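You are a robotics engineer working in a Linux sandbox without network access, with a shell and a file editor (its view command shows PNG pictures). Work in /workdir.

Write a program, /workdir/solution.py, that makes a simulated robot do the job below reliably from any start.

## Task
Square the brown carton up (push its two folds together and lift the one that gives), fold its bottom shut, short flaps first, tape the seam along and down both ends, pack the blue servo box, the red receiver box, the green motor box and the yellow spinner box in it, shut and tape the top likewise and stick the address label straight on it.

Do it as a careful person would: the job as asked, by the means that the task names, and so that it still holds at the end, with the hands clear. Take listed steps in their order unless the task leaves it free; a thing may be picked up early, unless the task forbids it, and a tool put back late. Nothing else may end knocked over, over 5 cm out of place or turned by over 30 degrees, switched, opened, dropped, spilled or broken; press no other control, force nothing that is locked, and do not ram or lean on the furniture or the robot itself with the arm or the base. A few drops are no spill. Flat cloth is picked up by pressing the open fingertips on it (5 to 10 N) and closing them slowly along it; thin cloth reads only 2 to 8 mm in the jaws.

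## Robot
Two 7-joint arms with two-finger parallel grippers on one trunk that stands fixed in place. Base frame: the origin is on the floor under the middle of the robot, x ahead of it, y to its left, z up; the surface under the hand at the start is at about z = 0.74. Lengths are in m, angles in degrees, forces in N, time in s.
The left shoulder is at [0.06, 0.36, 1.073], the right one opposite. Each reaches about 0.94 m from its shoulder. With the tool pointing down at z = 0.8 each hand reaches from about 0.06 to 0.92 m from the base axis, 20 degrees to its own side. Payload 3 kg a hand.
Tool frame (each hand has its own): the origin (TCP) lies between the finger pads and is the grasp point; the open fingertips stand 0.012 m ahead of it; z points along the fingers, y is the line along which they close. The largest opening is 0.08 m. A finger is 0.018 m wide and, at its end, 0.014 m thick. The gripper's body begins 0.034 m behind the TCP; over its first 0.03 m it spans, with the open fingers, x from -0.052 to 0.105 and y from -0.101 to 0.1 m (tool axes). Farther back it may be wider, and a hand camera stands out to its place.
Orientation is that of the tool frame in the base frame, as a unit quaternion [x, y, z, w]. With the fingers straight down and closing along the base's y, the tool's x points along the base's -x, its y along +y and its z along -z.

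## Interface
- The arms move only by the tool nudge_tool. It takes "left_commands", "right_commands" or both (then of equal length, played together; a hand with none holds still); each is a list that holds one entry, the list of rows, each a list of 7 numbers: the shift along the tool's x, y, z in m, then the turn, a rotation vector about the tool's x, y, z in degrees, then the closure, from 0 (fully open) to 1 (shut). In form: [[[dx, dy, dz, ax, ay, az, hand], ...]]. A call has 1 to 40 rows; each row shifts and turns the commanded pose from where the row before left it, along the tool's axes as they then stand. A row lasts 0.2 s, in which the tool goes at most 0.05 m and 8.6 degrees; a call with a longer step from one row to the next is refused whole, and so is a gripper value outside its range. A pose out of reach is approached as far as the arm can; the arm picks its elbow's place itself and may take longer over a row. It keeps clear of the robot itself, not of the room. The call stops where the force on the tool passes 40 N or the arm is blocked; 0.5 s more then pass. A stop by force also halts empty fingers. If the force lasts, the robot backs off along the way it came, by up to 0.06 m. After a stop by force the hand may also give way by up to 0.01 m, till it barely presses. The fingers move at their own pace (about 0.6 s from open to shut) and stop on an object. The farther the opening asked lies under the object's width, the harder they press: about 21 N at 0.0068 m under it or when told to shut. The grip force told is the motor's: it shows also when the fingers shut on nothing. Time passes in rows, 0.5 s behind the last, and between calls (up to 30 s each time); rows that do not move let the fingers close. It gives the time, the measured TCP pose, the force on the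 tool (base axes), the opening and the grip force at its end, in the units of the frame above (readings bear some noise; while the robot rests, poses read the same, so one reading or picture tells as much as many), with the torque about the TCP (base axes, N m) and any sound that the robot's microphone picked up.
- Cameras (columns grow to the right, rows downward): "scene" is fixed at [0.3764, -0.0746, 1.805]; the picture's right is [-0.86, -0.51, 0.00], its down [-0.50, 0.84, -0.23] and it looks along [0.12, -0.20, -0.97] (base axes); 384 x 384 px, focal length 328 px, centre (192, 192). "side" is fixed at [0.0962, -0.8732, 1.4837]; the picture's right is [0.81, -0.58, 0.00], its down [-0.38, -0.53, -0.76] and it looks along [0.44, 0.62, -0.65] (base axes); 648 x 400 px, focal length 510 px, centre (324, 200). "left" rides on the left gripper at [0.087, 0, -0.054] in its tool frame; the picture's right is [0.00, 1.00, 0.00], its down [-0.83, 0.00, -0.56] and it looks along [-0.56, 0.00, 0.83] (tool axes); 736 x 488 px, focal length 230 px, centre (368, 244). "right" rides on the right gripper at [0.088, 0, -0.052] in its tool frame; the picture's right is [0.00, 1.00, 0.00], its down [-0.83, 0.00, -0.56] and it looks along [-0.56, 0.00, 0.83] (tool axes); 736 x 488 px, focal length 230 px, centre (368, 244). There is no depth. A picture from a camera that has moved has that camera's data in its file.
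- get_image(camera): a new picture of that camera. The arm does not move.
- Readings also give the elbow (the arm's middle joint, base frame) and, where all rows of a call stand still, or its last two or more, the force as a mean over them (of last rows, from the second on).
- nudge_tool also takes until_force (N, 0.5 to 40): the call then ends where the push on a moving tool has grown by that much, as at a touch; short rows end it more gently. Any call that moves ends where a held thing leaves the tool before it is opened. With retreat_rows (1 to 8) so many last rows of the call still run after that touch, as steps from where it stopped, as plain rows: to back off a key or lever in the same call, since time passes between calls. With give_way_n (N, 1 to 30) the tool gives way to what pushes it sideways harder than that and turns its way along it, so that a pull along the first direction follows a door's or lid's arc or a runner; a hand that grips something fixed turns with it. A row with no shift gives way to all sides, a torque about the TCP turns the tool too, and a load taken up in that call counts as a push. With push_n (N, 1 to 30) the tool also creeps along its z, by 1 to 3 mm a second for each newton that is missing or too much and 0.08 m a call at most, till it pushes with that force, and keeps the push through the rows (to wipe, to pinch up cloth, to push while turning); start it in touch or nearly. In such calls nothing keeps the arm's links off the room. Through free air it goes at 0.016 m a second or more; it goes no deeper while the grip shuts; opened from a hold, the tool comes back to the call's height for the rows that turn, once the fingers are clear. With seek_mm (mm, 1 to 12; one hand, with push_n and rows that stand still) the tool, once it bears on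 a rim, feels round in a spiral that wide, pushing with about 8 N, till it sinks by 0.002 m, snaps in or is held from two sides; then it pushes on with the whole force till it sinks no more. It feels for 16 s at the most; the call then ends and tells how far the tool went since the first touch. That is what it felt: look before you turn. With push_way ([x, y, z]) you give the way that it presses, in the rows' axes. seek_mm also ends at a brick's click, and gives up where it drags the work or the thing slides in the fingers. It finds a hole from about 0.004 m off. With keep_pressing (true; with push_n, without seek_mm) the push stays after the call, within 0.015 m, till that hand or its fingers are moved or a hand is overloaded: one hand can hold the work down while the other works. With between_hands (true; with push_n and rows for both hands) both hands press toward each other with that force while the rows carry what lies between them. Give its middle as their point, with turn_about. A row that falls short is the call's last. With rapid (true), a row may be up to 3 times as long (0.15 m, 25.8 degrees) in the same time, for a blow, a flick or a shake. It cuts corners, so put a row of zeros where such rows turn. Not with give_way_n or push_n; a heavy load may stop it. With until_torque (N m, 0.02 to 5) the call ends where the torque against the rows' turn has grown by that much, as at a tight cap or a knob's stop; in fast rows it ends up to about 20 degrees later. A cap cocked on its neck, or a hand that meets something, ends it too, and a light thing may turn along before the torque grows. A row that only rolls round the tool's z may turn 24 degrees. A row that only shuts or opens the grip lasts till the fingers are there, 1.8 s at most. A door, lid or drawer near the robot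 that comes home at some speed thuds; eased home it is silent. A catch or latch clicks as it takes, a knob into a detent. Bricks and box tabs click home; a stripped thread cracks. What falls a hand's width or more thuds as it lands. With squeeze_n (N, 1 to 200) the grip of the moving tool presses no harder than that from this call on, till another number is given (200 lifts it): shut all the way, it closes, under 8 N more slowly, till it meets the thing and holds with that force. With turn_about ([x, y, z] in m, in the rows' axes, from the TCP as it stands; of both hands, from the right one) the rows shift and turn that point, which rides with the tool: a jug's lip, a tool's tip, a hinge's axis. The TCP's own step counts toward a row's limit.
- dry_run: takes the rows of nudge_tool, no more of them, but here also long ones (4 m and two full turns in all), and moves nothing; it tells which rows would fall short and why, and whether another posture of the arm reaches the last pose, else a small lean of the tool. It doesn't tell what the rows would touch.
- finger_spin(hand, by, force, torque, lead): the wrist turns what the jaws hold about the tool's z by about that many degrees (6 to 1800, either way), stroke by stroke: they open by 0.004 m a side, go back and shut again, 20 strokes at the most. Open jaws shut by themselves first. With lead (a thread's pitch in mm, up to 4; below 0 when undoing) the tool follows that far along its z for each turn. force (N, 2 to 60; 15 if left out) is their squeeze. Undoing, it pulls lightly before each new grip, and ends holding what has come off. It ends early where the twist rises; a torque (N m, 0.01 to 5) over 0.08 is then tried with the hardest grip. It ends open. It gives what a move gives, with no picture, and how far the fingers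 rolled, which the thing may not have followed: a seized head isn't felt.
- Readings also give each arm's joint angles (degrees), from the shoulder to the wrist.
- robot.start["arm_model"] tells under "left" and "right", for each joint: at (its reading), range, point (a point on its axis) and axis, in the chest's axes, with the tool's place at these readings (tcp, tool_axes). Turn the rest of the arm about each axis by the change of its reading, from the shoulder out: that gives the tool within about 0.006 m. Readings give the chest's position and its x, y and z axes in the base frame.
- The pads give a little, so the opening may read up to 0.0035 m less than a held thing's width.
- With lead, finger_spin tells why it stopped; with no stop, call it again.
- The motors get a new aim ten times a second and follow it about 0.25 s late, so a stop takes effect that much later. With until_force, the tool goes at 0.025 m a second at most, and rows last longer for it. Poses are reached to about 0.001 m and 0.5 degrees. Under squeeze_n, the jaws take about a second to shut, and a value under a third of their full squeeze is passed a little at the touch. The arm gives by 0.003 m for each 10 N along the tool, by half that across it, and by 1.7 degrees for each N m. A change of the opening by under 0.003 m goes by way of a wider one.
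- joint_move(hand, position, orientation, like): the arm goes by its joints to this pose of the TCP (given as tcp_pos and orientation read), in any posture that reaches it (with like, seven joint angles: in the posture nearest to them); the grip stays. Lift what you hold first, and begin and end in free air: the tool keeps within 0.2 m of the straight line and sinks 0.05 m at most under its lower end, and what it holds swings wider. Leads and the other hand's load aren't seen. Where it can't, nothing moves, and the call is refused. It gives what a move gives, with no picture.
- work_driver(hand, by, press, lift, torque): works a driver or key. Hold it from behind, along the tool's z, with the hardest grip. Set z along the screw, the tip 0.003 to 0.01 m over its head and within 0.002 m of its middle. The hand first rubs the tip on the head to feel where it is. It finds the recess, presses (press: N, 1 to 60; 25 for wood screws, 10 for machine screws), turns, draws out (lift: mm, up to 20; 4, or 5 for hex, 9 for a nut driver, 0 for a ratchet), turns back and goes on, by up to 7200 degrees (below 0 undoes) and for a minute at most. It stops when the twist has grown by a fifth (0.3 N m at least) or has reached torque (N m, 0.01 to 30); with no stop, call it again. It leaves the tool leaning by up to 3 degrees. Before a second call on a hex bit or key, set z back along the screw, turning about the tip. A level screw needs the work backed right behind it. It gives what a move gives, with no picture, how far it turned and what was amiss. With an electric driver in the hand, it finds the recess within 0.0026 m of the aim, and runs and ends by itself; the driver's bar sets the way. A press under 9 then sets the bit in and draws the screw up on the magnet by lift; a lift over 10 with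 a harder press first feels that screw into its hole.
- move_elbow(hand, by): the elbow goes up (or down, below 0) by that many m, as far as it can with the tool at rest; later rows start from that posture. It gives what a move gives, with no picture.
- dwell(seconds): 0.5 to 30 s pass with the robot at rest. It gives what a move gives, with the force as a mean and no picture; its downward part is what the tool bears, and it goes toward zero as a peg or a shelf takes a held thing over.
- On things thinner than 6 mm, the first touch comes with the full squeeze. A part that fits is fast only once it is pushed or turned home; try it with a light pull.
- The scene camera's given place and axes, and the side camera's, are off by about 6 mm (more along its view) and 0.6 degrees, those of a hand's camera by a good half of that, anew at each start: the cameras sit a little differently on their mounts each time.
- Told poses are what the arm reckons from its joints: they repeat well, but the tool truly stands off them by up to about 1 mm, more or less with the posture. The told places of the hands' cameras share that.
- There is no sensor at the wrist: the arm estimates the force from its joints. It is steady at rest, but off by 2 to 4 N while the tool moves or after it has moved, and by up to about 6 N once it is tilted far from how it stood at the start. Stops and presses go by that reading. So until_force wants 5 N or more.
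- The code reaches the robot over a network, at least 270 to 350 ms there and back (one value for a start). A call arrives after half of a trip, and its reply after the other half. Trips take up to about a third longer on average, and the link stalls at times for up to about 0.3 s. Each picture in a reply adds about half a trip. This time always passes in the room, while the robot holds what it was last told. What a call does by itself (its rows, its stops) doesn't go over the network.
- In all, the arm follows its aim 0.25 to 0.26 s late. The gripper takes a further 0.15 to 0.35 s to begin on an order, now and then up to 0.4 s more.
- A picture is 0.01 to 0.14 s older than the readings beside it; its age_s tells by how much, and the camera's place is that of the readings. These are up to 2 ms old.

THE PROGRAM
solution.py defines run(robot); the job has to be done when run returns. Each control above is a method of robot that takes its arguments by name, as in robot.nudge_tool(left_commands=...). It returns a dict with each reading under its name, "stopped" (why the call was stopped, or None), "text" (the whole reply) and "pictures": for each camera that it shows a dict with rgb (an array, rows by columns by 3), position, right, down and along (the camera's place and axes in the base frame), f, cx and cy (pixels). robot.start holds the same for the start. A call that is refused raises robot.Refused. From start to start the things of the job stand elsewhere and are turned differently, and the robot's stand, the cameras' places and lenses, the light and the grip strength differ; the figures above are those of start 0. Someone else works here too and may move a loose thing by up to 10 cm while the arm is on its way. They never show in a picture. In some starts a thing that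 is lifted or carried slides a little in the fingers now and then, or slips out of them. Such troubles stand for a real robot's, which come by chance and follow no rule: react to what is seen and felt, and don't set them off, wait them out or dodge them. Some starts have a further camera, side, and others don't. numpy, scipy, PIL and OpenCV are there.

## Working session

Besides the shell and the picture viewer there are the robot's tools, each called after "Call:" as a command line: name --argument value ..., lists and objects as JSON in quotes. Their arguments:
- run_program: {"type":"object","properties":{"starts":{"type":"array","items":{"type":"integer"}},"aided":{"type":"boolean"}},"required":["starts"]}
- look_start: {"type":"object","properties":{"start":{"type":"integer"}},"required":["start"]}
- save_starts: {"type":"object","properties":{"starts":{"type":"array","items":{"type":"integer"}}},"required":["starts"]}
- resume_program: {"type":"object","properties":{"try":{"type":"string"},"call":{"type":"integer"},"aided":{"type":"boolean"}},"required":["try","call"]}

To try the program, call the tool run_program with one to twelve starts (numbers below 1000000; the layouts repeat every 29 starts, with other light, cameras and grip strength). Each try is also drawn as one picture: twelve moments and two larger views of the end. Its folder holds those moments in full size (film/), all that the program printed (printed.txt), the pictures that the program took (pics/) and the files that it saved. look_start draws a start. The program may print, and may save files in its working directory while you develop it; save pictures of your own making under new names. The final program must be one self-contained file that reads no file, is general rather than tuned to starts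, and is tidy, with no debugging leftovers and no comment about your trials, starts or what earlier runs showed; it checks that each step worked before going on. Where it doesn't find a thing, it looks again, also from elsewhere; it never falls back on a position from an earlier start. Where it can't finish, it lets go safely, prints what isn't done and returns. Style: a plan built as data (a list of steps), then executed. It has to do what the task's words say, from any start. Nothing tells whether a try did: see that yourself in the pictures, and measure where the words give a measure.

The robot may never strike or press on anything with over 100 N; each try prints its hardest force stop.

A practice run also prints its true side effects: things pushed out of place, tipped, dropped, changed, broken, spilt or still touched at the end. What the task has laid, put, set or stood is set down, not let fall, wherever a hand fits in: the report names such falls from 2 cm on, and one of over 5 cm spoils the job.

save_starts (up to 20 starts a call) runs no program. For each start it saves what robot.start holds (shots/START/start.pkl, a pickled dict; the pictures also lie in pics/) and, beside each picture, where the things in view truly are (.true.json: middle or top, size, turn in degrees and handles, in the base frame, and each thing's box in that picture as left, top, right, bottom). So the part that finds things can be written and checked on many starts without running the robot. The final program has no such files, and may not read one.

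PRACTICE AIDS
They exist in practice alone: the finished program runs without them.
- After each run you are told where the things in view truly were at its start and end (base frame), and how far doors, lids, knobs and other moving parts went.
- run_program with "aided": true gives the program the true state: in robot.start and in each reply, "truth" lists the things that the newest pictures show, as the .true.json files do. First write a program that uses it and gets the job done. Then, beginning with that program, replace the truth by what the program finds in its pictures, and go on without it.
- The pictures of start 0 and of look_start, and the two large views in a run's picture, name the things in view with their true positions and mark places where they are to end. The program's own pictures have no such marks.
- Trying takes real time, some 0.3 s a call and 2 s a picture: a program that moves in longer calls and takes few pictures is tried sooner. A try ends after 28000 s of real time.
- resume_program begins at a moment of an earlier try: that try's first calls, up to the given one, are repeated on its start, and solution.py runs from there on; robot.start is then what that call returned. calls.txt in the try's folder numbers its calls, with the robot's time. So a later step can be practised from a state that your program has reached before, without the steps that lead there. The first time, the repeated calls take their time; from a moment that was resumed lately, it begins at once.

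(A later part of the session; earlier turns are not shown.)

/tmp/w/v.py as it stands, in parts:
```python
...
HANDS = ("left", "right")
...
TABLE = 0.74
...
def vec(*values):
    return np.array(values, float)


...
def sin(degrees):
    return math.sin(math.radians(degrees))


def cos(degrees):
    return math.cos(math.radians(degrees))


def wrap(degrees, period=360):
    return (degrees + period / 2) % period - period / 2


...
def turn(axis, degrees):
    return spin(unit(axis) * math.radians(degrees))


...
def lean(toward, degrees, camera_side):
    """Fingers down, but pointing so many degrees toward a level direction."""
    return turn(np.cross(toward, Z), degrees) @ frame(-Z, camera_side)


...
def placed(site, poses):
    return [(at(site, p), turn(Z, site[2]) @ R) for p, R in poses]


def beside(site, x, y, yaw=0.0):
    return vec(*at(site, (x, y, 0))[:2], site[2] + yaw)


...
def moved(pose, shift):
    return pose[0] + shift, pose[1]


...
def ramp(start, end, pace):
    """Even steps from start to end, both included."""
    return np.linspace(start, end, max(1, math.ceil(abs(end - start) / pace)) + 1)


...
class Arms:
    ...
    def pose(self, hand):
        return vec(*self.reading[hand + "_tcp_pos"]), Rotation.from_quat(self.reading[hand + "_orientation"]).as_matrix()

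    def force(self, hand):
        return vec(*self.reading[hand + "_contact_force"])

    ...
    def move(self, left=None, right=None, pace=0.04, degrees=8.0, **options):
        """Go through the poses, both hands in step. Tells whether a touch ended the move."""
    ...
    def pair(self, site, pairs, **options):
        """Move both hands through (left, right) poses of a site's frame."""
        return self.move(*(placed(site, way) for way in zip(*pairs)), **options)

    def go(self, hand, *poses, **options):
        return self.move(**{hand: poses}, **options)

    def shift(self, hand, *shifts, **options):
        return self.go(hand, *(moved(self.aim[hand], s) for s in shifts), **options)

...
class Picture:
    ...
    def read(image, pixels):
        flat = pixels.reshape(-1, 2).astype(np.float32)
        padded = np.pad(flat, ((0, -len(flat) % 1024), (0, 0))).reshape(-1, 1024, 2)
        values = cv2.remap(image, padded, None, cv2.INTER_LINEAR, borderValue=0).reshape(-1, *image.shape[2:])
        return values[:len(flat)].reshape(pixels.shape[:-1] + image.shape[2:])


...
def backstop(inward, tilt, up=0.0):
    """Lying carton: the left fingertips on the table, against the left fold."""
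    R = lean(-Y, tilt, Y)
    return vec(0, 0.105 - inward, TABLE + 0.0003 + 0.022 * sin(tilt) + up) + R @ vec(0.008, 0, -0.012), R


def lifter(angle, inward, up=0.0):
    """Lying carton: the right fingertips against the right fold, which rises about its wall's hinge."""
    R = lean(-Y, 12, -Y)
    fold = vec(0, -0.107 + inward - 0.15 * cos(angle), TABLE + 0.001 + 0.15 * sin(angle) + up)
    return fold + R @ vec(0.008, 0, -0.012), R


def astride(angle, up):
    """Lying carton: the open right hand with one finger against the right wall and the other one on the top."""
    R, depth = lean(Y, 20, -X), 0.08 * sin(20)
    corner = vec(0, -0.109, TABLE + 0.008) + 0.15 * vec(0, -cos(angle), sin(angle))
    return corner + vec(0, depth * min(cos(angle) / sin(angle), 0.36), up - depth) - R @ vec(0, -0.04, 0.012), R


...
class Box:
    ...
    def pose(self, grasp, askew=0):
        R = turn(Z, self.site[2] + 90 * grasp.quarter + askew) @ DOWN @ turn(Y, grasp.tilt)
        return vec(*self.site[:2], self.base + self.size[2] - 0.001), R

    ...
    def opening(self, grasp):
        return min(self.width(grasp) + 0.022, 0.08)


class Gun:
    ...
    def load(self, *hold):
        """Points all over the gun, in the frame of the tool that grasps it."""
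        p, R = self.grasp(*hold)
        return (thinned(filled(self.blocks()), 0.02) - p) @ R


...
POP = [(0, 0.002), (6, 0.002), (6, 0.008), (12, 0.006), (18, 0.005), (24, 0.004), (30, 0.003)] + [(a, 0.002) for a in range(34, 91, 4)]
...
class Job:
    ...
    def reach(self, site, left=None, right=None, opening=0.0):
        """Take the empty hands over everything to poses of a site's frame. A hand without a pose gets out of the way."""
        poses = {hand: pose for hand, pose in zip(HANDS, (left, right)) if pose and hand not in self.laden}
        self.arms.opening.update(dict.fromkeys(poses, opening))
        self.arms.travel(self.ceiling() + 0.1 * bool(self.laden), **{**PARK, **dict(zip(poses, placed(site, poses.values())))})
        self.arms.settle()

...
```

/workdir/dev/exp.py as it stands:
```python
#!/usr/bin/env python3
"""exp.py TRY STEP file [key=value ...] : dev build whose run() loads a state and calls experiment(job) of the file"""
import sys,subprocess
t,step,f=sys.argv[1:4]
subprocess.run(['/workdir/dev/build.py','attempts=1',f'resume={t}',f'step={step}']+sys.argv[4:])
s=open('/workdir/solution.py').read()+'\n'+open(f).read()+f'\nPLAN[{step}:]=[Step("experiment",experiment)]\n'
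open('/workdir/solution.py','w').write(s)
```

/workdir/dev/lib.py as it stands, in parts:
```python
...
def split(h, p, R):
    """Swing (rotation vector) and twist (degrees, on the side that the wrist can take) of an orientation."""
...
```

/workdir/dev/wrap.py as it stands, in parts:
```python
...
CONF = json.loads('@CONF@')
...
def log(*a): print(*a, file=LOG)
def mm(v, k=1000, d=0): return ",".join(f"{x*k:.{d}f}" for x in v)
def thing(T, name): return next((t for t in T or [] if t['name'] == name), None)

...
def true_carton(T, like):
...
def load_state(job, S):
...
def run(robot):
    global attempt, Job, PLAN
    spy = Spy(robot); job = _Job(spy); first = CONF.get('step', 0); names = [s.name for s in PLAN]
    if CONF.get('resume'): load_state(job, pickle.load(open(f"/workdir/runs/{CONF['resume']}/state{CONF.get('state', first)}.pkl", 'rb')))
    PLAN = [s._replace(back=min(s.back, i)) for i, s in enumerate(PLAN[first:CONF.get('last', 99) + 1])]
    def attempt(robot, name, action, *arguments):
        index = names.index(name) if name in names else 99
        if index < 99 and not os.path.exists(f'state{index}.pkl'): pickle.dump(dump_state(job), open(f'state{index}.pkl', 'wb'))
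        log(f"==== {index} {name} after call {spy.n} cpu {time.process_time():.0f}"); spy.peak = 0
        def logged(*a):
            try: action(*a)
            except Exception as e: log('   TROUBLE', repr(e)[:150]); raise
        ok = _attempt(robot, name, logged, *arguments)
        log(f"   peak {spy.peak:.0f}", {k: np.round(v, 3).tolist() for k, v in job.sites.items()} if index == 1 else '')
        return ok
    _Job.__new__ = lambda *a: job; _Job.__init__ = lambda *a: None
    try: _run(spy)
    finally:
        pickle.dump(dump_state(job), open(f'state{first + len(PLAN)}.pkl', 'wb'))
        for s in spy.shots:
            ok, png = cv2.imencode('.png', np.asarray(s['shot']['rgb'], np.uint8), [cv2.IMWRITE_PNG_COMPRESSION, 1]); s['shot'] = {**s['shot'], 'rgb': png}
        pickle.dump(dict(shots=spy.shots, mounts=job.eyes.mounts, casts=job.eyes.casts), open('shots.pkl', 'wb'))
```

```bash
cd /workdir; cat dev/build.py; sed -n 150,175p dev/wrap.py
```

```text
#!/usr/bin/env python3
"""build.py final | build.py [key=value ...]"""
import sys, glob, json, py_compile, re
src = ''.join(open(f).read() for f in sorted(glob.glob('/workdir/src/p*.py')))
open('/tmp/w/v.py', 'w').write(src)
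if sys.argv[1:] != ['final']:
    conf = {k: (int(v) if v.isdigit() else v) for k, v in (a.split('=') for a in sys.argv[1:])}
    src += open('/workdir/dev/wrap.py').read().replace('@CONF@', json.dumps(conf))
    if 'resume' in conf:
        print([l for l in open(f"/workdir/runs/{conf['resume']}/log.txt") if l.startswith(f"==== {conf.get('state', conf['step'])} ")])
open('/workdir/solution.py', 'w').write(src); py_compile.compile('/workdir/solution.py', doraise=True)
        pickle.dump(dump_state(job), open(f'state{first + len(PLAN)}.pkl', 'wb'))
        for s in spy.shots:
            ok, png = cv2.imencode('.png', np.asarray(s['shot']['rgb'], np.uint8), [cv2.IMWRITE_PNG_COMPRESSION, 1]); s['shot'] = {**s['shot'], 'rgb': png}
        pickle.dump(dict(shots=spy.shots, mounts=job.eyes.mounts, casts=job.eyes.casts), open('shots.pkl', 'wb'))
```

```bash
cd /workdir; python3 - <<'E'
import re
p='dev/build.py'; s=open(p).read()
s=s.replace('''        print([l for l in open(f"/workdir/runs/{conf['resume']}/log.txt") if l.startswith(f"==== {conf.get('state', conf['step'])} ")])''',
'''        for r in conf['resume'].split(','): print(r, [l.strip() for l in open(f"/workdir/runs/{r}/log.txt") if l.startswith(f"==== {conf.get('state', conf['step'])} ")][:1])''')
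open(p,'w').write(s)
p='dev/wrap.py'; s=open(p).read()
old='''    if CONF.get('resume'): load_state(job, pickle.load(open(f"/workdir/runs/{CONF['resume']}/state{CONF.get('state', first)}.pkl", 'rb')))'''
new='''    if CONF.get('resume'):
        states = [pickle.load(open(f"/workdir/runs/{r}/state{CONF.get('state', first)}.pkl", 'rb')) for r in CONF['resume'].split(',')]
        load_state(job, min(states, key=lambda S: sum(np.linalg.norm(S['aim'][h][0] - job.arms.pose(h)[0]) for h in HANDS)))'''
assert old in s
open(p,'w').write(s.replace(old,new))
E
cat > /tmp/w/x1.py <<'E'
def now(job):
    T = job.arms.robot.truth; f = thing(T, 'brown carton'); c = true_carton(T, job.carton)
    return c, f
def say(job, tag):
    c, f = now(job)
    log(f"   EXP {tag} angle {c.angles[0] if c else -1:.1f} z {f['centre'][2] if f else 0:.3f} t{f and f['tilt']} L {mm(job.arms.force('left'),1)} z{job.arms.pose('left')[0][2]*1000:.1f} R {mm(job.arms.force('right'),1)}")
def tip(a, inward, dz):
    R = lean(Y, 20, -X)
    return vec(0, -0.107 + inward - 0.15 * cos(a), TABLE + 0.004 + 0.15 * sin(a) + dz) - R @ vec(0, -0.04, 0.012), R
def experiment(job):
    arms = job.arms
    first = True
    for kind, dl, dr in [('lift', 0, 0), ('lift', -0.0015, 0), ('lift', -0.003, 0), ('lift', 0.001, 0), ('tip', 0, 0), ('tip', -0.002, 0), ('tip', -0.002, 0.002), ('tip', -0.002, -0.002), ('tip', 0.0015, 0), ('lift', 0, 0)]:
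        site = now(job)[0].site if now(job)[0] else job.carton.site
        right = (lambda a, i: lifter(a, i)) if kind == 'lift' else (lambda a, i: tip(max(a, 2), i, dr))
        st = [(backstop(i, 8, dl), right(a, i)) for a, i in [(0, 0.002), (6, 0.002), (6, 0.008)]]
        outside = [moved(p, Y * 0.014 * s) for p, s in zip(st[0], (1, -1))]
        if first or kind != last:
            job.reach(site, *(moved(p, Z * 0.1) for p in outside))
            arms.opening['right'] = 0.08 if kind == 'tip' else 0
        first, last = False, kind
        arms.pair(site, [[moved(p, Z * 0.008) for p in outside]], pace=0.02)
        arms.pair(site, [outside], pace=0.0025)
        say(job, f"{kind} {dl} {dr} out")
        arms.pair(site, st, pace=0.0025)
        say(job, f"{kind} {dl} {dr} pop")
        arms.pair(site, [st[1], st[0], outside, [moved(p, Z * 0.008) for p in outside]], pace=0.004)
E
dev/exp.py 074_start52,074_start34,074_start31 3 /tmp/w/x1.py
```

```text
074_start52 ['==== 3 square the carton up after call 84 cpu 34']
074_start34 ['==== 3 square the carton up after call 37 cpu 20']
074_start31 ['==== 3 square the carton up after call 50 cpu 23']
```

Call:
resume_program --try "074_start34" --call 37 --aided true

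```text
start 34: the program ran to its end; ended at 136 s after 21 calls; force stops 1, the hardest at 40 N; side effects: none; picture: runs/075_start34/film.png
truly, at the start (base frame, m): blue servo box middle [0.595, -0.014, 0.754], turned 16.0 degrees; brown carton inside top [0.605, -0.214, 0.818], turned -104.0 degrees; red receiver box middle [0.506, -0.01, 0.752], turned -116.0 degrees; green motor box middle [0.744, -0.047, 0.76], turned -10.0 degrees; yellow spinner box middle [0.812, -0.286, 0.758], turned -15.0 degrees; address label middle [0.885, -0.134, 0.815], turned -70.0 degrees; yellow polishing cloth middle [0.483, 0.151, 0.763], its own corners [[0.562, 0.175, 0.743], [0.542, 0.101, 0.75], [0.501, 0.096, 0.741], [0.457, 0.234, 0.742]], 22% lying open; grey sock middle [0.661, 0.13, 0.769], its own corners (two of the hem, then the upper outer ends) [[0.635, 0.095, 0.745], [0.69, 0.147, 0.749], [0.648, 0.166, 0.75], [0.693, 0.171, 0.75]], the middle of its top edge [0.659, 0.091, 0.775], 21% lying open; brown carton back bottom flap middle [0.526, -0.349, 0.751], turned to 0.0 degrees (shut 90.0, open 0.0); brown carton right bottom flap middle [0.522, -0.379, 0.744], turned to -0.0 degrees (shut 90.0, open 0.0); brown carton back wall middle [0.612, -0.37, 0.751], turned to 178.0 degrees (shut 90.0, open 0.0); brown carton right wall middle [0.604, -0.4, 0.744], turned to 2.0 degrees (shut 90.0, open 0.0); brown carton front bottom flap middle [0.562, -0.203, 0.742], turned to 0.0 degrees (shut 90.0, open 0.0); brown carton left bottom flap middle [0.573, -0.175, 0.748], turned to 0.0 degrees (shut 90.0, open 0.0); grey sock middle [0.805, 0.126, 0.771], its own corners (two of the hem, then the upper outer ends) [[0.759, 0.146, 0.743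], [0.795, 0.106, 0.754], [0.813, 0.134, 0.741], [0.83, 0.181, 0.742]], the middle of its top edge [0.813, 0.139, 0.83], 22% lying open; brown carton back top flap middle [0.698, -0.392, 0.751], turned to 0.0 degrees (shut 90.0, open 0.0)
truly, at the end (base frame, m): blue servo box middle [0.653, -0.037, 0.754], turned 0.0 degrees; brown carton inside top [0.499, -0.285, 0.818], turned -96.0 degrees; red receiver box middle [0.506, -0.01, 0.752], turned -116.0 degrees; green motor box middle [0.744, -0.047, 0.76], turned -10.0 degrees; yellow spinner box middle [0.812, -0.286, 0.758], turned -15.0 degrees; address label middle [0.885, -0.134, 0.815], turned -70.0 degrees; brown carton right bottom flap middle [0.441, -0.46, 0.744], turned to 0.0 degrees (shut 90.0, open 0.0); brown carton right wall middle [0.526, -0.469, 0.744], turned to 2.0 degrees (shut 90.0, open 0.0); brown carton back bottom flap middle [0.44, -0.429, 0.751], turned to 0.0 degrees (shut 90.0, open 0.0); brown carton back wall middle [0.529, -0.438, 0.751], turned to 178.0 degrees (shut 90.0, open 0.0); red tape gun middle [0.657, -0.618, 0.769], turned -4.0 degrees; yellow polishing cloth middle [0.483, 0.151, 0.763], its own corners [[0.562, 0.175, 0.743], [0.542, 0.101, 0.75], [0.501, 0.096, 0.741], [0.457, 0.234, 0.742]], 22% lying open; brown carton right top flap middle [0.61, -0.477, 0.744], turned to -0.0 degrees (shut 90.0, open 0.0); brown carton back top flap middle [0.617, -0.447, 0.751], turned to 0.0 degrees (shut 90.0, open 0.0)
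truly, parts that move: brown carton back bottom flap turns from 90 (shut) to 0 (open) degrees: 0 at the start, 0 to 0 on the way, 0 at the end; brown carton right bottom flap turns from 90 (shut) to 0 (open) degrees: -0 at the start, -0 to -0 on the way, 0 at the end; brown carton back wall turns from 90 (shut) to 0 (open) degrees: 178 at the start, 173.3 to 178 on the way, 178 at the end; brown carton right wall turns from 90 (shut) to 0 (open) degrees: 2 at the start, 2 to 6.6 on the way, 2 at the end; brown carton front bottom flap turns from 90 (shut) to 0 (open) degrees: 0 at the start, 0 to 0.1 on the way, 0.1 at the end; brown carton left bottom flap turns from 90 (shut) to 0 (open) degrees: 0 at the start, 0 to 0 on the way, 0 at the end; brown carton back top flap turns from 90 (shut) to 0 (open) degrees: 0 at the start, 0 to 0 on the way, 0 at the end; brown carton right top flap turns from 90 (shut) to 0 (open) degrees: -0 at the start, -0 to -0 on the way, -0 at the end
While trying to experiment: stopped in row 5 (left hand): the force on the tool passed its limit at 40 N (the readings are from after the stop); the commanded pose is now the measured one
Not done: experiment
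```

Call:
resume_program --try "074_start52" --call 84 --aided true

```text
start 52: the program ran to its end; ended at 316 s after 47 calls; force stops 2, the hardest at 40 N; side effects: none; picture: runs/076_start52/film.png
truly, at the start (base frame, m): brown carton middle [0.499, -0.297, 0.742], turned -79.0 degrees; blue servo box middle [0.434, -0.108, 0.754], turned -172.0 degrees; brown carton inside top [0.455, -0.305, 0.818], turned -79.0 degrees; red receiver box middle [0.601, -0.004, 0.752], turned -130.0 degrees; green motor box middle [0.55, -0.13, 0.76], turned 85.0 degrees; yellow spinner box middle [0.642, -0.137, 0.758], turned -81.0 degrees; address label middle [0.743, -0.144, 0.815], turned -90.0 degrees; brown carton front bottom flap middle [0.412, -0.313, 0.742], turned to 0.0 degrees (shut 90.0, open 0.0); brown carton left bottom flap middle [0.41, -0.283, 0.748], turned to 0.0 degrees (shut 90.0, open 0.0); brown carton back bottom flap middle [0.44, -0.46, 0.751], turned to 0.0 degrees (shut 90.0, open 0.0); brown carton left wall middle [0.493, -0.267, 0.748], turned to 2.0 degrees (shut 90.0, open 0.0); brown carton back wall middle [0.527, -0.444, 0.751], turned to 178.0 degrees (shut 90.0, open 0.0); yellow polishing cloth middle [0.383, 0.151, 0.763], its own corners [[0.462, 0.175, 0.743], [0.442, 0.101, 0.75], [0.401, 0.096, 0.741], [0.357, 0.234, 0.742]], 22% lying open; grey sock middle [0.561, 0.13, 0.769], its own corners (two of the hem, then the upper outer ends) [[0.535, 0.095, 0.745], [0.59, 0.147, 0.749], [0.548, 0.166, 0.75], [0.593, 0.171, 0.75]], the middle of its top edge [0.559, 0.091, 0.775], 21% lying open; brown carton left top flap middle [0.577, -0.251, 0.748], turned to 0.0 degrees (shut 90.0, open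 0.0); brown carton front top flap middle [0.586, -0.28, 0.742], turned to 0.0 degrees (shut 90.0, open 0.0)
truly, at the end (base frame, m): brown carton middle [0.494, -0.309, 0.742], turned -95.0 degrees; blue servo box middle [0.408, -0.025, 0.754], turned -180.0 degrees; brown carton inside top [0.45, -0.306, 0.818], turned -95.0 degrees; red receiver box middle [0.601, -0.004, 0.752], turned -130.0 degrees; green motor box middle [0.707, -0.026, 0.76], turned -180.0 degrees; yellow spinner box middle [0.642, -0.137, 0.758], turned -81.0 degrees; address label middle [0.743, -0.144, 0.815], turned -90.0 degrees; brown carton right wall middle [0.48, -0.489, 0.744], turned to 2.0 degrees (shut 90.0, open 0.0); brown carton left wall middle [0.497, -0.279, 0.748], turned to 2.0 degrees (shut 90.0, open 0.0); brown carton back wall middle [0.482, -0.459, 0.751], turned to 178.0 degrees (shut 90.0, open 0.0); brown carton right bottom flap middle [0.395, -0.482, 0.744], turned to -0.0 degrees (shut 90.0, open 0.0); brown carton right top flap middle [0.565, -0.495, 0.744], turned to 0.0 degrees (shut 90.0, open 0.0); brown carton left top flap middle [0.582, -0.286, 0.748], turned to 0.0 degrees (shut 90.0, open 0.0); brown carton left bottom flap middle [0.412, -0.272, 0.748], turned to 0.0 degrees (shut 90.0, open 0.0); brown carton back bottom flap middle [0.394, -0.451, 0.751], turned to 0.0 degrees (shut 90.0, open 0.0); brown carton back top flap middle [0.571, -0.466, 0.751], turned to 0.0 degrees (shut 90.0, open 0.0)
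truly, parts that move: brown carton front bottom flap turns from 90 (shut) to 0 (open) degrees: 0 at the start, 0 to 0.1 on the way, 0.1 at the end; brown carton left bottom flap turns from 90 (shut) to 0 (open) degrees: 0 at the start, 0 to 0 on the way, 0 at the end; brown carton back bottom flap turns from 90 (shut) to 0 (open) degrees: 0 at the start, 0 to 0 on the way, 0 at the end; brown carton left wall turns from 90 (shut) to 0 (open) degrees: 2 at the start, 2 to 8.4 on the way, 2 at the end; brown carton back wall turns from 90 (shut) to 0 (open) degrees: 178 at the start, 171.6 to 178 on the way, 178 at the end; brown carton left top flap turns from 90 (shut) to 0 (open) degrees: 0 at the start, 0 to 0 on the way, 0 at the end; brown carton front top flap turns from 90 (shut) to 0 (open) degrees: 0 at the start, 0 to 0.1 on the way, 0 at the end; brown carton back top flap turns from 90 (shut) to 0 (open) degrees: 0 at the start, 0 to 0 on the way, 0 at the end
While trying to experiment: stopped in row 8 (right hand): the force on the tool passed its limit at 40 N (the readings are from after the stop); the commanded pose is now the measured one
While trying to let go: stopped in row 1 (right hand): the force on the tool passed its limit at 40 N (the readings are from after the stop); the commanded pose is now the measured one
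Not done: experiment
```

```bash
cd /workdir/runs; for d in $(ls -d 07[56]*); do echo $d; grep -E "EXP|TROUBLE|STOP" $d/log.txt | cut -c1-150; done
```

```text
075_start34
   EXP lift 0 0 out angle -1.0 z 0.000 tNone L 0,-2,-2 z754.1 R 0,-1,3
   EXP lift 0 0 pop angle -1.0 z 0.000 tNone L 2,18,1 z753.5 R -2,-19,-1
   EXP lift -0.0015 0 out angle -1.0 z 0.000 tNone L 0,-1,-1 z753.1 R -1,-1,1
   EXP lift -0.0015 0 pop angle -1.0 z 0.000 tNone L 0,16,4 z753.3 R -1,-17,-0
   EXP lift -0.003 0 out angle -1.0 z 0.000 tNone L -0,-0,3 z753.3 R 2,0,3
[49] nudge  t114 |L 556,-168,754 F2,-1,-0 w14.0 q22,60,29,84,-29,39,-36 |R 516,-556,754 F-0,-1,2 w0.0 q-6,30,-16,136,-20,12,-85 STOP stopped in row 5 
   TROUBLE Trouble('stopped in row 5 (left hand): the force on the tool passed its limit at 40 N (the readings are from after the stop); the commanded
076_start52
   EXP lift 0 0 out angle 2.0 z 0.742 t0 L 0,1,0 z754.2 R 0,-1,0
   EXP lift 0 0 pop angle 2.1 z 0.746 t3 L 3,22,3 z753.6 R -3,-24,-2
   EXP lift -0.0015 0 out angle 2.0 z 0.742 t0 L 1,-1,-0 z752.7 R -2,-1,-1
   EXP lift -0.0015 0 pop angle 8.2 z 0.742 t0 L 1,22,6 z752.5 R -3,-22,-1
   EXP lift -0.003 0 out angle 2.0 z 0.742 t0 L 1,1,3 z752.4 R -0,-0,0
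   EXP lift -0.003 0 pop angle 8.4 z 0.742 t0 L 1,24,7 z752.3 R -2,-24,1
   EXP lift 0.001 0 out angle 2.0 z 0.742 t0 L 2,-0,-1 z755.1 R -1,-2,1
   EXP lift 0.001 0 pop angle 2.1 z 0.746 t3 L 3,22,2 z754.5 R -2,-21,-0
   EXP tip 0 0 out angle 2.0 z 0.742 t0 L 1,0,-1 z754.2 R -1,2,2
   EXP tip 0 0 pop angle 6.7 z 0.742 t0 L 2,16,2 z753.7 R -3,-15,2
   EXP tip -0.002 0 out angle 2.0 z 0.742 t0 L -0,1,2 z752.3 R -1,1,3
   EXP tip -0.002 0 pop angle 6.8 z 0.742 t0 L 2,17,4 z752.3 R -3,-16,0
   EXP tip -0.002 0.002 out angle 2.0 z 0.742 t0 L 0,1,0 z752.5 R -1,1,2
   EXP tip -0.002 0.002 pop angle 2.0 z 0.742 t0 L 1,2,-0 z752.4 R -2,-0,1
   EXP tip -0.002 -0.002 out angle 2.0 z 0.742 t0 L -0,-0,-1 z752.5 R -2,0,2
   EXP tip -0.002 -0.002 pop angle 2.0 z 0.746 t2 L 0,19,4 z752.3 R -4,-15,0
   EXP tip 0.0015 0 out angle 2.0 z 0.742 t0 L 0,0,0 z756.2 R -1,1,2
   EXP tip 0.0015 0 pop angle 6.9 z 0.742 t0 L 2,19,4 z756.1 R -2,-14,1
   EXP lift 0 0 out angle 2.0 z 0.742 t0 L 1,0,-0 z754.3 R -2,-2,1
   EXP lift 0 0 pop angle 2.1 z 0.746 t2 L 1,22,4 z753.7 R -2,-23,-2
[127] nudge  t309 |L 504,-194,754 F-0,1,-0 w0.0 q31,56,23,89,-23,35,-33 |R 470,-571,754 F-1,-1,-0 w1.2 q-16,27,-13,142,-36,9,-76 STOP stopped in row 8
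   TROUBLE Trouble('stopped in row 8 (right hand): the force on the tool passed its limit at 40 N (the readings are from after the stop); the commande
[131] nudge draw_off:1958 t315 |R 470,-571,754 F-1,-1,-2 w12.0 q-16,27,-13,142,-36,9,-76 STOP stopped in row 1 (right hand): the force on the tool pas
   TROUBLE Trouble('stopped in row 1 (right hand): the force on the tool passed its limit at 40 N (the readings are from after the stop); the commande
```

```bash
cd /workdir; cat > /tmp/w/x1.py <<'E'
def angle(job):
    T = job.arms.robot.truth
    w = thing(T, 'brown carton left wall') or thing(T, 'brown carton right wall'); b = thing(T, 'brown carton back wall')
    return w['now'] if w else 180 - b['now'] if b else -1
def say(job, tag):
    R = job.arms.pose('left')[1]
    log(f"   EXP {tag} angle {angle(job):.1f} L {mm(job.arms.force('left'),1)} z{job.arms.pose('left')[0][2]*1000:.1f} dz{(job.arms.pose('left')[0]-job.arms.aim['left'][0])[2]*1000:.1f} tilt {math.degrees(math.acos(-R[2,2])):.1f} R {mm(job.arms.force('right'),1)}")
def stop_at(tilt, up):
    R = lean(-Y, tilt, Y)
    return vec(0, 0.105, TABLE + up) + R @ vec(-0.008, 0, -0.012) + Y * 0.016 * cos(tilt), R
def low(a, inward):
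    return lifter(a, inward, 0.002)
def experiment(job):
    arms = job.arms; site = job.carton.site
    job.reach(site, moved(stop_at(8, 0.1), Y * 0.003), moved(low(0, -0.012), Z * 0.1))
    for tilt, up, total in [(8, -0.002, 0.009), (5, -0.002, 0.009), (2, -0.002, 0.009), (11, -0.002, 0.009), (14, -0.002, 0.009), (5, 0.001, 0.012), (5, 0.002, 0.012), (5, 0.003, 0.012), (2, 0.002, 0.012), (8, -0.002, 0.007)]:
        site = beside(site, 0, 0.003)
        try:
            arms.pair(site, [(stop_at(tilt, 0.012), low(0, -0.015))], pace=0.02)
            arms.pair(site, [(stop_at(tilt, up), low(0, -0.015))], pace=0.0025)
            say(job, f"{tilt} {up} {total} out")
            arms.move(right=placed(site, [low(0, 0.004), low(5, 0.004), low(5, total)]), pace=0.0025)
            say(job, f"{tilt} {up} {total} pop")
            arms.move(right=placed(site, [low(5, 0.004), low(0, 0.004), low(0, -0.012)]), pace=0.004)
        except Trouble as t:
            log('   EXP', t)
        arms.shift('left', Z * 0.012)
E
dev/exp.py 074_start52,074_start34,074_start31 3 /tmp/w/x1.py
```

```text
074_start52 ['==== 3 square the carton up after call 84 cpu 34']
074_start34 ['==== 3 square the carton up after call 37 cpu 20']
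074_start31 ['==== 3 square the carton up after call 50 cpu 23']
```

Call:
resume_program --try "074_start34" --call 37 --aided true

```text
start 34: the program ran to its end; ended at 194 s after 49 calls; force stops 1, the hardest at 40 N; side effects: none; picture: runs/077_start34/film.png
truly, at the start (base frame, m): blue servo box middle [0.595, -0.014, 0.754], turned 16.0 degrees; brown carton inside top [0.605, -0.214, 0.818], turned -104.0 degrees; red receiver box middle [0.506, -0.01, 0.752], turned -116.0 degrees; green motor box middle [0.744, -0.047, 0.76], turned -10.0 degrees; yellow spinner box middle [0.812, -0.286, 0.758], turned -15.0 degrees; address label middle [0.885, -0.134, 0.815], turned -70.0 degrees; yellow polishing cloth middle [0.483, 0.151, 0.763], its own corners [[0.562, 0.175, 0.743], [0.542, 0.101, 0.75], [0.501, 0.096, 0.741], [0.457, 0.234, 0.742]], 22% lying open; grey sock middle [0.661, 0.13, 0.769], its own corners (two of the hem, then the upper outer ends) [[0.635, 0.095, 0.745], [0.69, 0.147, 0.749], [0.648, 0.166, 0.75], [0.693, 0.171, 0.75]], the middle of its top edge [0.659, 0.091, 0.775], 21% lying open; brown carton back bottom flap middle [0.526, -0.349, 0.751], turned to 0.0 degrees (shut 90.0, open 0.0); brown carton right bottom flap middle [0.522, -0.379, 0.744], turned to -0.0 degrees (shut 90.0, open 0.0); brown carton back wall middle [0.612, -0.37, 0.751], turned to 178.0 degrees (shut 90.0, open 0.0); brown carton right wall middle [0.604, -0.4, 0.744], turned to 2.0 degrees (shut 90.0, open 0.0); brown carton front bottom flap middle [0.562, -0.203, 0.742], turned to 0.0 degrees (shut 90.0, open 0.0); brown carton left bottom flap middle [0.573, -0.175, 0.748], turned to 0.0 degrees (shut 90.0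, open 0.0); grey sock middle [0.805, 0.126, 0.771], its own corners (two of the hem, then the upper outer ends) [[0.759, 0.146, 0.743], [0.795, 0.106, 0.754], [0.813, 0.134, 0.741], [0.83, 0.181, 0.742]], the middle of its top edge [0.813, 0.139, 0.83], 22% lying open; brown carton back top flap middle [0.698, -0.392, 0.751], turned to 0.0 degrees (shut 90.0, open 0.0)
truly, at the end (base frame, m): brown carton middle [0.551, -0.26, 0.742], turned -96.0 degrees; blue servo box middle [0.653, -0.037, 0.754], turned 0.0 degrees; brown carton inside top [0.506, -0.256, 0.818], turned -96.0 degrees; red receiver box middle [0.506, -0.01, 0.752], turned -116.0 degrees; green motor box middle [0.744, -0.047, 0.76], turned -10.0 degrees; yellow spinner box middle [0.812, -0.286, 0.758], turned -15.0 degrees; address label middle [0.885, -0.134, 0.815], turned -70.0 degrees; brown carton left wall middle [0.554, -0.23, 0.748], turned to 2.0 degrees (shut 90.0, open 0.0); brown carton right wall middle [0.533, -0.44, 0.744], turned to 2.0 degrees (shut 90.0, open 0.0); brown carton left bottom flap middle [0.469, -0.222, 0.748], turned to 0.0 degrees (shut 90.0, open 0.0); brown carton left top flap middle [0.638, -0.239, 0.748], turned to 0.0 degrees (shut 90.0, open 0.0); brown carton back wall middle [0.536, -0.41, 0.751], turned to 178.0 degrees (shut 90.0, open 0.0); brown carton right bottom flap middle [0.448, -0.431, 0.744], turned to 0.0 degrees (shut 90.0, open 0.0); brown carton right top flap middle [0.617, -0.448, 0.744], turned to -0.0 degrees (shut 90.0, open 0.0); brown carton front bottom flap middle [0.462, -0.252, 0.742], turned to 0.2 degrees (shut 90.0, open 0.0); brown carton front top flap middle [0.639, -0.269, 0.742], turned to 0.0 degrees (shut 90.0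, open 0.0)
truly, parts that move: brown carton back bottom flap turns from 90 (shut) to 0 (open) degrees: 0 at the start, 0 to 0 on the way, 0 at the end; brown carton right bottom flap turns from 90 (shut) to 0 (open) degrees: -0 at the start, -0 to -0 on the way, 0 at the end; brown carton back wall turns from 90 (shut) to 0 (open) degrees: 178 at the start, 177.9 to 178 on the way, 178 at the end; brown carton right wall turns from 90 (shut) to 0 (open) degrees: 2 at the start, 2 to 2 on the way, 2 at the end; brown carton front bottom flap turns from 90 (shut) to 0 (open) degrees: 0 at the start, 0 to 0.2 on the way, 0.2 at the end; brown carton left bottom flap turns from 90 (shut) to 0 (open) degrees: 0 at the start, 0 to 0 on the way, 0 at the end; brown carton back top flap turns from 90 (shut) to 0 (open) degrees: 0 at the start, 0 to 0 on the way, 0 at the end; brown carton right top flap turns from 90 (shut) to 0 (open) degrees: -0 at the start, -0 to -0 on the way, -0 at the end
The carton is packed, taped and labelled.
```

Call:
resume_program --try "074_start52" --call 84 --aided true

```text
start 52: the program ran to its end; ended at 311 s after 51 calls; force stops 0; side effects: none; picture: runs/078_start52/film.png
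truly, at the start (base frame, m): brown carton middle [0.499, -0.297, 0.742], turned -79.0 degrees; blue servo box middle [0.434, -0.108, 0.754], turned -172.0 degrees; brown carton inside top [0.455, -0.305, 0.818], turned -79.0 degrees; red receiver box middle [0.601, -0.004, 0.752], turned -130.0 degrees; green motor box middle [0.55, -0.13, 0.76], turned 85.0 degrees; yellow spinner box middle [0.642, -0.137, 0.758], turned -81.0 degrees; address label middle [0.743, -0.144, 0.815], turned -90.0 degrees; brown carton front bottom flap middle [0.412, -0.313, 0.742], turned to 0.0 degrees (shut 90.0, open 0.0); brown carton left bottom flap middle [0.41, -0.283, 0.748], turned to 0.0 degrees (shut 90.0, open 0.0); brown carton back bottom flap middle [0.44, -0.46, 0.751], turned to 0.0 degrees (shut 90.0, open 0.0); brown carton left wall middle [0.493, -0.267, 0.748], turned to 2.0 degrees (shut 90.0, open 0.0); brown carton back wall middle [0.527, -0.444, 0.751], turned to 178.0 degrees (shut 90.0, open 0.0); yellow polishing cloth middle [0.383, 0.151, 0.763], its own corners [[0.462, 0.175, 0.743], [0.442, 0.101, 0.75], [0.401, 0.096, 0.741], [0.357, 0.234, 0.742]], 22% lying open; grey sock middle [0.561, 0.13, 0.769], its own corners (two of the hem, then the upper outer ends) [[0.535, 0.095, 0.745], [0.59, 0.147, 0.749], [0.548, 0.166, 0.75], [0.593, 0.171, 0.75]], the middle of its top edge [0.559, 0.091, 0.775], 21% lying open; brown carton left top flap middle [0.577, -0.251, 0.748], turned to 0.0 degrees (shut 90.0, open 0.0); brown carton front top flap middle [0.586, -0.28, 0.742], turned to 0.0 degrees (shut 90.0, open 0.0)
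truly, at the end (base frame, m): brown carton middle [0.499, -0.271, 0.742], turned -95.0 degrees; blue servo box middle [0.408, -0.025, 0.754], turned -180.0 degrees; brown carton inside top [0.455, -0.268, 0.818], turned -95.0 degrees; red receiver box middle [0.601, -0.004, 0.752], turned -130.0 degrees; green motor box middle [0.707, -0.026, 0.76], turned -180.0 degrees; yellow spinner box middle [0.642, -0.137, 0.758], turned -81.0 degrees; address label middle [0.743, -0.144, 0.815], turned -90.0 degrees; brown carton left wall middle [0.502, -0.241, 0.748], turned to 2.0 degrees (shut 90.0, open 0.0); brown carton right wall middle [0.485, -0.451, 0.744], turned to 2.0 degrees (shut 90.0, open 0.0); brown carton left bottom flap middle [0.417, -0.235, 0.748], turned to 0.0 degrees (shut 90.0, open 0.0); brown carton left top flap middle [0.586, -0.248, 0.748], turned to 0.0 degrees (shut 90.0, open 0.0); brown carton back wall middle [0.487, -0.421, 0.751], turned to 178.0 degrees (shut 90.0, open 0.0); brown carton right bottom flap middle [0.4, -0.444, 0.744], turned to -0.0 degrees (shut 90.0, open 0.0); brown carton right top flap middle [0.57, -0.458, 0.744], turned to -0.0 degrees (shut 90.0, open 0.0); brown carton front bottom flap middle [0.411, -0.264, 0.742], turned to 0.1 degrees (shut 90.0, open 0.0); brown carton front top flap middle [0.588, -0.279, 0.742], turned to 0.0 degrees (shut 90.0, open 0.0)
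truly, parts that move: brown carton front bottom flap turns from 90 (shut) to 0 (open) degrees: 0 at the start, 0 to 0.1 on the way, 0.1 at the end; brown carton left bottom flap turns from 90 (shut) to 0 (open) degrees: 0 at the start, 0 to 0 on the way, 0 at the end; brown carton back bottom flap turns from 90 (shut) to 0 (open) degrees: 0 at the start, 0 to 0 on the way, 0 at the end; brown carton left wall turns from 90 (shut) to 0 (open) degrees: 2 at the start, 2 to 2.1 on the way, 2 at the end; brown carton back wall turns from 90 (shut) to 0 (open) degrees: 178 at the start, 177.9 to 178 on the way, 178 at the end; brown carton left top flap turns from 90 (shut) to 0 (open) degrees: 0 at the start, 0 to 0 on the way, 0 at the end; brown carton front top flap turns from 90 (shut) to 0 (open) degrees: 0 at the start, 0 to 0.1 on the way, 0 at the end; brown carton back top flap turns from 90 (shut) to 0 (open) degrees: 0 at the start, 0 to 0 on the way, 0 at the end
The carton is packed, taped and labelled.
```

```bash
cd /workdir/runs; for d in $(ls -d 07[78]*); do echo $d; grep -E "EXP|TROUBLE" $d/log.txt | cut -c1-130; done
```

```text
077_start34
   EXP 8 -0.002 0.009 out angle 2.0 L -2,0,6 z753.3 dz2.3 tilt 8.1 R 1,-1,-0
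   EXP 8 -0.002 0.009 pop angle 2.0 L -0,9,7 z753.3 dz2.3 tilt 7.6 R -1,-17,-2
   EXP 5 -0.002 0.009 out angle 2.0 L -1,0,3 z752.8 dz2.1 tilt 5.0 R 1,-1,1
   EXP 5 -0.002 0.009 pop angle 2.0 L -0,8,5 z752.8 dz2.1 tilt 4.7 R -1,-13,-0
   EXP 2 -0.002 0.009 out angle 2.0 L -1,1,3 z752.5 dz2.2 tilt 2.3 R 1,-1,1
   EXP 2 -0.002 0.009 pop angle 2.0 L 0,7,1 z752.5 dz2.2 tilt 1.9 R -1,-12,-0
   EXP 11 -0.002 0.009 out angle 2.0 L -0,0,4 z753.5 dz2.2 tilt 11.0 R -1,-0,-0
   EXP 11 -0.002 0.009 pop angle 2.0 L 2,7,4 z753.8 dz2.5 tilt 10.6 R -3,-14,0
   EXP stopped in row 6 (left hand): the force on the tool passed its limit at 40 N (the readings are from after the stop); the co
   EXP 5 0.001 0.012 out angle 2.0 L 0,-2,-0 z753.6 dz-0.1 tilt 5.1 R -0,-2,-0
   EXP 5 0.001 0.012 pop angle 2.0 L 0,11,2 z753.1 dz-0.6 tilt 4.6 R -1,-15,0
   EXP 5 0.002 0.012 out angle 2.0 L -0,-2,0 z754.7 dz0.0 tilt 5.1 R -2,-2,-1
   EXP 5 0.002 0.012 pop angle 2.0 L 1,11,1 z754.3 dz-0.4 tilt 4.7 R -3,-16,3
   EXP 5 0.003 0.012 out angle 2.0 L 0,-2,-1 z756.1 dz0.4 tilt 5.0 R 0,0,-1
   EXP 5 0.003 0.012 pop angle 2.1 L 1,11,0 z755.1 dz-0.6 tilt 4.6 R -2,-15,-2
   EXP 2 0.002 0.012 out angle 2.0 L 1,-2,-1 z754.5 dz0.2 tilt 1.8 R -2,-1,-0
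   EXP 2 0.002 0.012 pop angle 2.0 L 2,9,2 z754.2 dz-0.1 tilt 1.4 R -1,-15,1
   EXP 8 -0.002 0.007 out angle 2.0 L -1,1,6 z753.2 dz2.2 tilt 7.8 R -1,-2,-0
   EXP 8 -0.002 0.007 pop angle 2.0 L 1,5,6 z753.1 dz2.1 tilt 7.5 R -1,-7,-2
078_start52
   EXP 8 -0.002 0.009 out angle 2.0 L -0,1,1 z752.5 dz1.5 tilt 8.0 R -2,-1,-1
   EXP 8 -0.002 0.009 pop angle 2.0 L -1,12,6 z752.2 dz1.2 tilt 7.6 R -2,-17,-1
   EXP 5 -0.002 0.009 out angle 2.0 L -0,1,3 z752.1 dz1.4 tilt 5.3 R -1,-0,-2
   EXP 5 -0.002 0.009 pop angle 2.0 L -2,12,8 z752.1 dz1.4 tilt 4.9 R -2,-16,-2
   EXP 2 -0.002 0.009 out angle 2.0 L 0,1,2 z751.5 dz1.2 tilt 2.0 R 0,-2,-3
   EXP 2 -0.002 0.009 pop angle 2.0 L 1,10,5 z751.8 dz1.5 tilt 1.6 R -1,-15,-1
   EXP 11 -0.002 0.009 out angle 2.0 L 2,1,2 z752.7 dz1.4 tilt 11.0 R -0,-1,-2
   EXP 11 -0.002 0.009 pop angle 2.0 L 1,11,5 z752.8 dz1.5 tilt 10.5 R -1,-13,-2
   EXP 14 -0.002 0.009 out angle 2.0 L -0,1,4 z753.2 dz1.6 tilt 13.9 R -1,-1,-1
   EXP 14 -0.002 0.009 pop angle 2.0 L 0,7,4 z753.2 dz1.6 tilt 13.6 R -2,-13,-2
   EXP 5 0.001 0.012 out angle 2.0 L -0,-0,1 z753.8 dz0.1 tilt 4.9 R -1,-0,0
   EXP 5 0.001 0.012 pop angle 2.0 L 1,13,2 z753.1 dz-0.6 tilt 4.5 R -2,-15,0
   EXP 5 0.002 0.012 out angle 2.0 L 1,0,0 z755.4 dz0.7 tilt 5.0 R -0,-1,-0
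   EXP 5 0.002 0.012 pop angle 2.1 L 2,11,1 z754.7 dz0.0 tilt 4.5 R -2,-14,-1
   EXP 5 0.003 0.012 out angle 2.0 L 0,2,0 z756.0 dz0.3 tilt 5.0 R -1,-0,-1
   EXP 5 0.003 0.012 pop angle 2.1 L 1,12,0 z755.1 dz-0.6 tilt 4.5 R -2,-14,-1
   EXP 2 0.002 0.012 out angle 2.0 L 0,1,-0 z754.8 dz0.5 tilt 2.0 R 0,-1,-0
   EXP 2 0.002 0.012 pop angle 2.0 L 2,12,1 z754.6 dz0.3 tilt 1.6 R -2,-15,-2
   EXP 8 -0.002 0.007 out angle 2.0 L 2,-1,1 z752.5 dz1.5 tilt 7.9 R -1,-1,-0
   EXP 8 -0.002 0.007 pop angle 2.0 L 1,6,2 z752.5 dz1.5 tilt 7.7 R -1,-9,-2
```

```bash
cd /workdir; cat > /tmp/w/x2.py <<'E'
def angle(job):
    T = job.arms.robot.truth
    w = thing(T, 'brown carton left wall') or thing(T, 'brown carton right wall'); b = thing(T, 'brown carton back wall')
    return w['now'] if w else 180 - b['now'] if b else -1
def say(job, tag, site):
    f = thing(job.arms.robot.truth, 'brown carton')
    rel = (vec(*f['centre']) - vec(site[0], site[1], TABLE)) @ turn(Z, site[2]) if f else vec(0, 0, 0)
    log(f"   EXP {tag} angle {angle(job):.1f} base {mm(rel)} t{f and f['tilt']} L {mm(job.arms.force('left'),1)} R {mm(job.arms.force('right'),1)} dR {mm(job.arms.pose('right')[0]-job.arms.aim['right'][0],1000,1)}")
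def experiment(job):
    arms, site = job.arms, job.carton.site
    stations = [(backstop(inward, np.interp(a, (30, 60), (8, 28))), lifter(a, inward)) for a, inward in POP]
    outside = [moved(pose, Y * 0.014 * side) for pose, side in zip(stations[0], (1, -1))]
    job.reach(site, *(moved(pose, Z * 0.1) for pose in outside))
    arms.pair(site, [[moved(pose, Z * 0.008) for pose in outside]], pace=0.02)
    arms.pair(site, [outside] + stations[:3], pace=0.0025)
    say(job, 'pop', site)
    for i in range(3, len(stations), 3):
        arms.pair(site, stations[i:i + 3], pace=0.006, degrees=3); say(job, f'rise {POP[min(i+2, len(POP)-1)][0]}', site)
    for a in (78, 70, 62, 54, 42):
        arms.move(right=placed(site, [lifter(a + 4, 0.002), lifter(a, 0.002)]), pace=0.015); say(job, f'back {a}', site)
    arms.move(right=placed(site, [lifter(42, -0.008, 0.07)]), pace=0.015)
    rest = 46; first = 37
    clear, upright = 0.15 * sin(min(rest + 6, 90)), beside(site, 0, -0.024)
    arms.opening["right"] = 0.08
    arms.move(right=placed(site, [astride(first, 0.2 - 0.15 * sin(first))])); say(job, 'rest', site)
    for a in ramp(first, 77, 4):
        arms.move(right=placed(site, [astride(a, max(0.003, clear - 0.15 * sin(a)))]), pace=0.012); say(job, f'astride {a}', site)
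    p0, p1 = arms.aim['right'], placed(upright, [astride(96, 0.003)])[0]
    for k in (0.25, 0.5, 0.75, 1):
        arms.go('right', (p0[0] + (p1[0] - p0[0]) * k, p1[1])); say(job, f'k {k}', site)
    for up in (-0.001, -0.006):
        arms.move(right=placed(upright, [astride(96, up)])); say(job, f'up {up}', site)
E
dev/exp.py 074_start30,074_start44 3 /tmp/w/x2.py
```

```text
074_start30 ['==== 3 square the carton up after call 45 cpu 44']
074_start44 ['==== 3 square the carton up after call 24 cpu 18']
```

Call:
resume_program --try "074_start30" --call 45 --aided true

```text
start 30: the program ran to its end; ended at 165 s after 15 calls; force stops 1, the hardest at 43 N; side effects: none; picture: runs/079_start30/film.png
truly, at the start (base frame, m): brown carton middle [0.538, -0.269, 0.742], turned -90.0 degrees; blue servo box middle [0.547, -0.08, 0.754], turned -88.0 degrees; brown carton inside top [0.494, -0.269, 0.818], turned -90.0 degrees; red receiver box middle [0.746, -0.027, 0.752], turned 109.0 degrees; green motor box middle [0.644, 0.008, 0.76], turned -89.0 degrees; yellow spinner box middle [0.544, 0.011, 0.758], turned -60.0 degrees; address label middle [0.743, -0.144, 0.815], turned -90.0 degrees; brown carton back wall middle [0.538, -0.419, 0.751], turned to 178.0 degrees (shut 90.0, open 0.0); brown carton right wall middle [0.538, -0.449, 0.744], turned to 2.0 degrees (shut 90.0, open 0.0); grey sock middle [0.561, 0.13, 0.769], its own corners (two of the hem, then the upper outer ends) [[0.535, 0.095, 0.745], [0.59, 0.147, 0.749], [0.548, 0.166, 0.75], [0.593, 0.171, 0.75]], the middle of its top edge [0.559, 0.091, 0.775], 21% lying open; brown carton back bottom flap middle [0.449, -0.419, 0.751], turned to 0.0 degrees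 (shut 90.0, open 0.0); brown carton right bottom flap middle [0.453, -0.449, 0.744], turned to -0.0 degrees (shut 90.0, open 0.0); yellow polishing cloth middle [0.383, 0.151, 0.763], its own corners [[0.462, 0.175, 0.743], [0.442, 0.101, 0.75], [0.401, 0.096, 0.741], [0.357, 0.234, 0.742]], 22% lying open; brown carton back top flap middle [0.627, -0.419, 0.751], turned to 0.0 degrees (shut 90.0, open 0.0); brown carton right top flap middle [0.623, -0.449, 0.744], turned to -0.0 degrees (shut 90.0, open 0.0); red tape gun middle [0.582, -0.66, 0.769], turned 10.0 degrees
truly, at the end (base frame, m): brown carton middle [0.543, -0.257, 0.742], turned -90.0 degrees; blue servo box middle [0.436, -0.015, 0.754], turned -90.0 degrees; brown carton inside top [0.498, -0.257, 0.819], turned -90.0 degrees; red receiver box middle [0.746, -0.027, 0.752], turned 109.0 degrees; green motor box middle [0.644, 0.008, 0.76], turned -89.0 degrees; yellow spinner box middle [0.393, -0.606, 0.758], turned -90.0 degrees; address label middle [0.743, -0.144, 0.815], turned -90.0 degrees; red tape gun middle [0.582, -0.66, 0.769], turned 10.0 degrees; yellow polishing cloth middle [0.383, 0.151, 0.763], its own corners [[0.462, 0.175, 0.743], [0.442, 0.101, 0.75], [0.401, 0.096, 0.741], [0.357, 0.234, 0.742]], 22% lying open; brown carton right bottom flap middle [0.457, -0.436, 0.744], turned to 0.1 degrees (shut 90.0, open 0.0); brown carton back bottom flap middle [0.453, -0.406, 0.751], turned to 0.3 degrees (shut 90.0, open 0.0); brown carton right wall middle [0.542, -0.437, 0.744], turned to 2.0 degrees (shut 90.0, open 0.0); brown carton back wall middle [0.542, -0.407, 0.751], turned to 178.0 degrees (shut 90.0, open 0.0); brown carton right top flap middle [0.627, -0.437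, 0.744], turned to -0.1 degrees (shut 90.0, open 0.0); red terry cloth middle [0.627, 0.304, 0.76], its own corners [[0.617, 0.329, 0.743], [0.731, 0.328, 0.743], [0.74, 0.3, 0.743], [0.544, 0.37, 0.743]], 26% lying open; brown carton back top flap middle [0.631, -0.407, 0.751], turned to 0.4 degrees (shut 90.0, open 0.0)
truly, parts that move: brown carton back wall turns from 90 (shut) to 0 (open) degrees: 178 at the start, 177.9 to 178 on the way, 178 at the end; brown carton right wall turns from 90 (shut) to 0 (open) degrees: 2 at the start, 2 to 2.1 on the way, 2 at the end; brown carton back bottom flap turns from 90 (shut) to 0 (open) degrees: 0 at the start, 0 to 0.3 on the way, 0.3 at the end; brown carton right bottom flap turns from 90 (shut) to 0 (open) degrees: -0 at the start, -0 to 0.1 on the way, 0.1 at the end; brown carton back top flap turns from 90 (shut) to 0 (open) degrees: 0 at the start, 0 to 0.4 on the way, 0.4 at the end; brown carton right top flap turns from 90 (shut) to 0 (open) degrees: -0 at the start, -0.1 to -0 on the way, -0.1 at the end; brown carton left bottom flap turns from 90 (shut) to 0 (open) degrees: 0 at the start, 0 to 0.1 on the way, 0.1 at the end; brown carton left wall turns from 90 (shut) to 0 (open) degrees: 2 at the start, 2 to 2.1 on the way, 2 at the end
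While trying to experiment: stopped in row 6 (right hand): the force on the tool passed its limit at 43 N (the readings are from after the stop); the commanded pose is now the measured one
Not done: experiment
```

```bash
cd /workdir/runs; for d in $(ls -d 079*); do echo $d; grep -E "EXP|TROUBLE|STOP" $d/log.txt | cut -c1-190; done
```

```text
079_start30
   EXP pop angle 2.0 base 4,0,6 t3 L -1,21,4 R 0,-19,0 dR -1.0,-8.7,0.1
   EXP rise 24 angle 2.0 base 3,4,20 t10 L 1,18,2 R 0,-21,4 dR -1.1,-8.7,1.2
   EXP rise 38 angle 2.1 base 4,12,30 t15 L 1,23,4 R -2,-26,7 dR -0.1,-10.7,3.1
[51] nudge  t143 |L 542,-137,755 F0,2,-1 w0.0 q24,52,21,100,-7,20,-47 |R 536,-494,868 F-0,-0,0 w13.6 q-19,11,4,139,-28,29,-79 STOP stopped in row 6 (right hand): the force on the tool passed
   TROUBLE Trouble('stopped in row 6 (right hand): the force on the tool passed its limit at 43 N (the readings are from after the stop); the commanded pose is n
```

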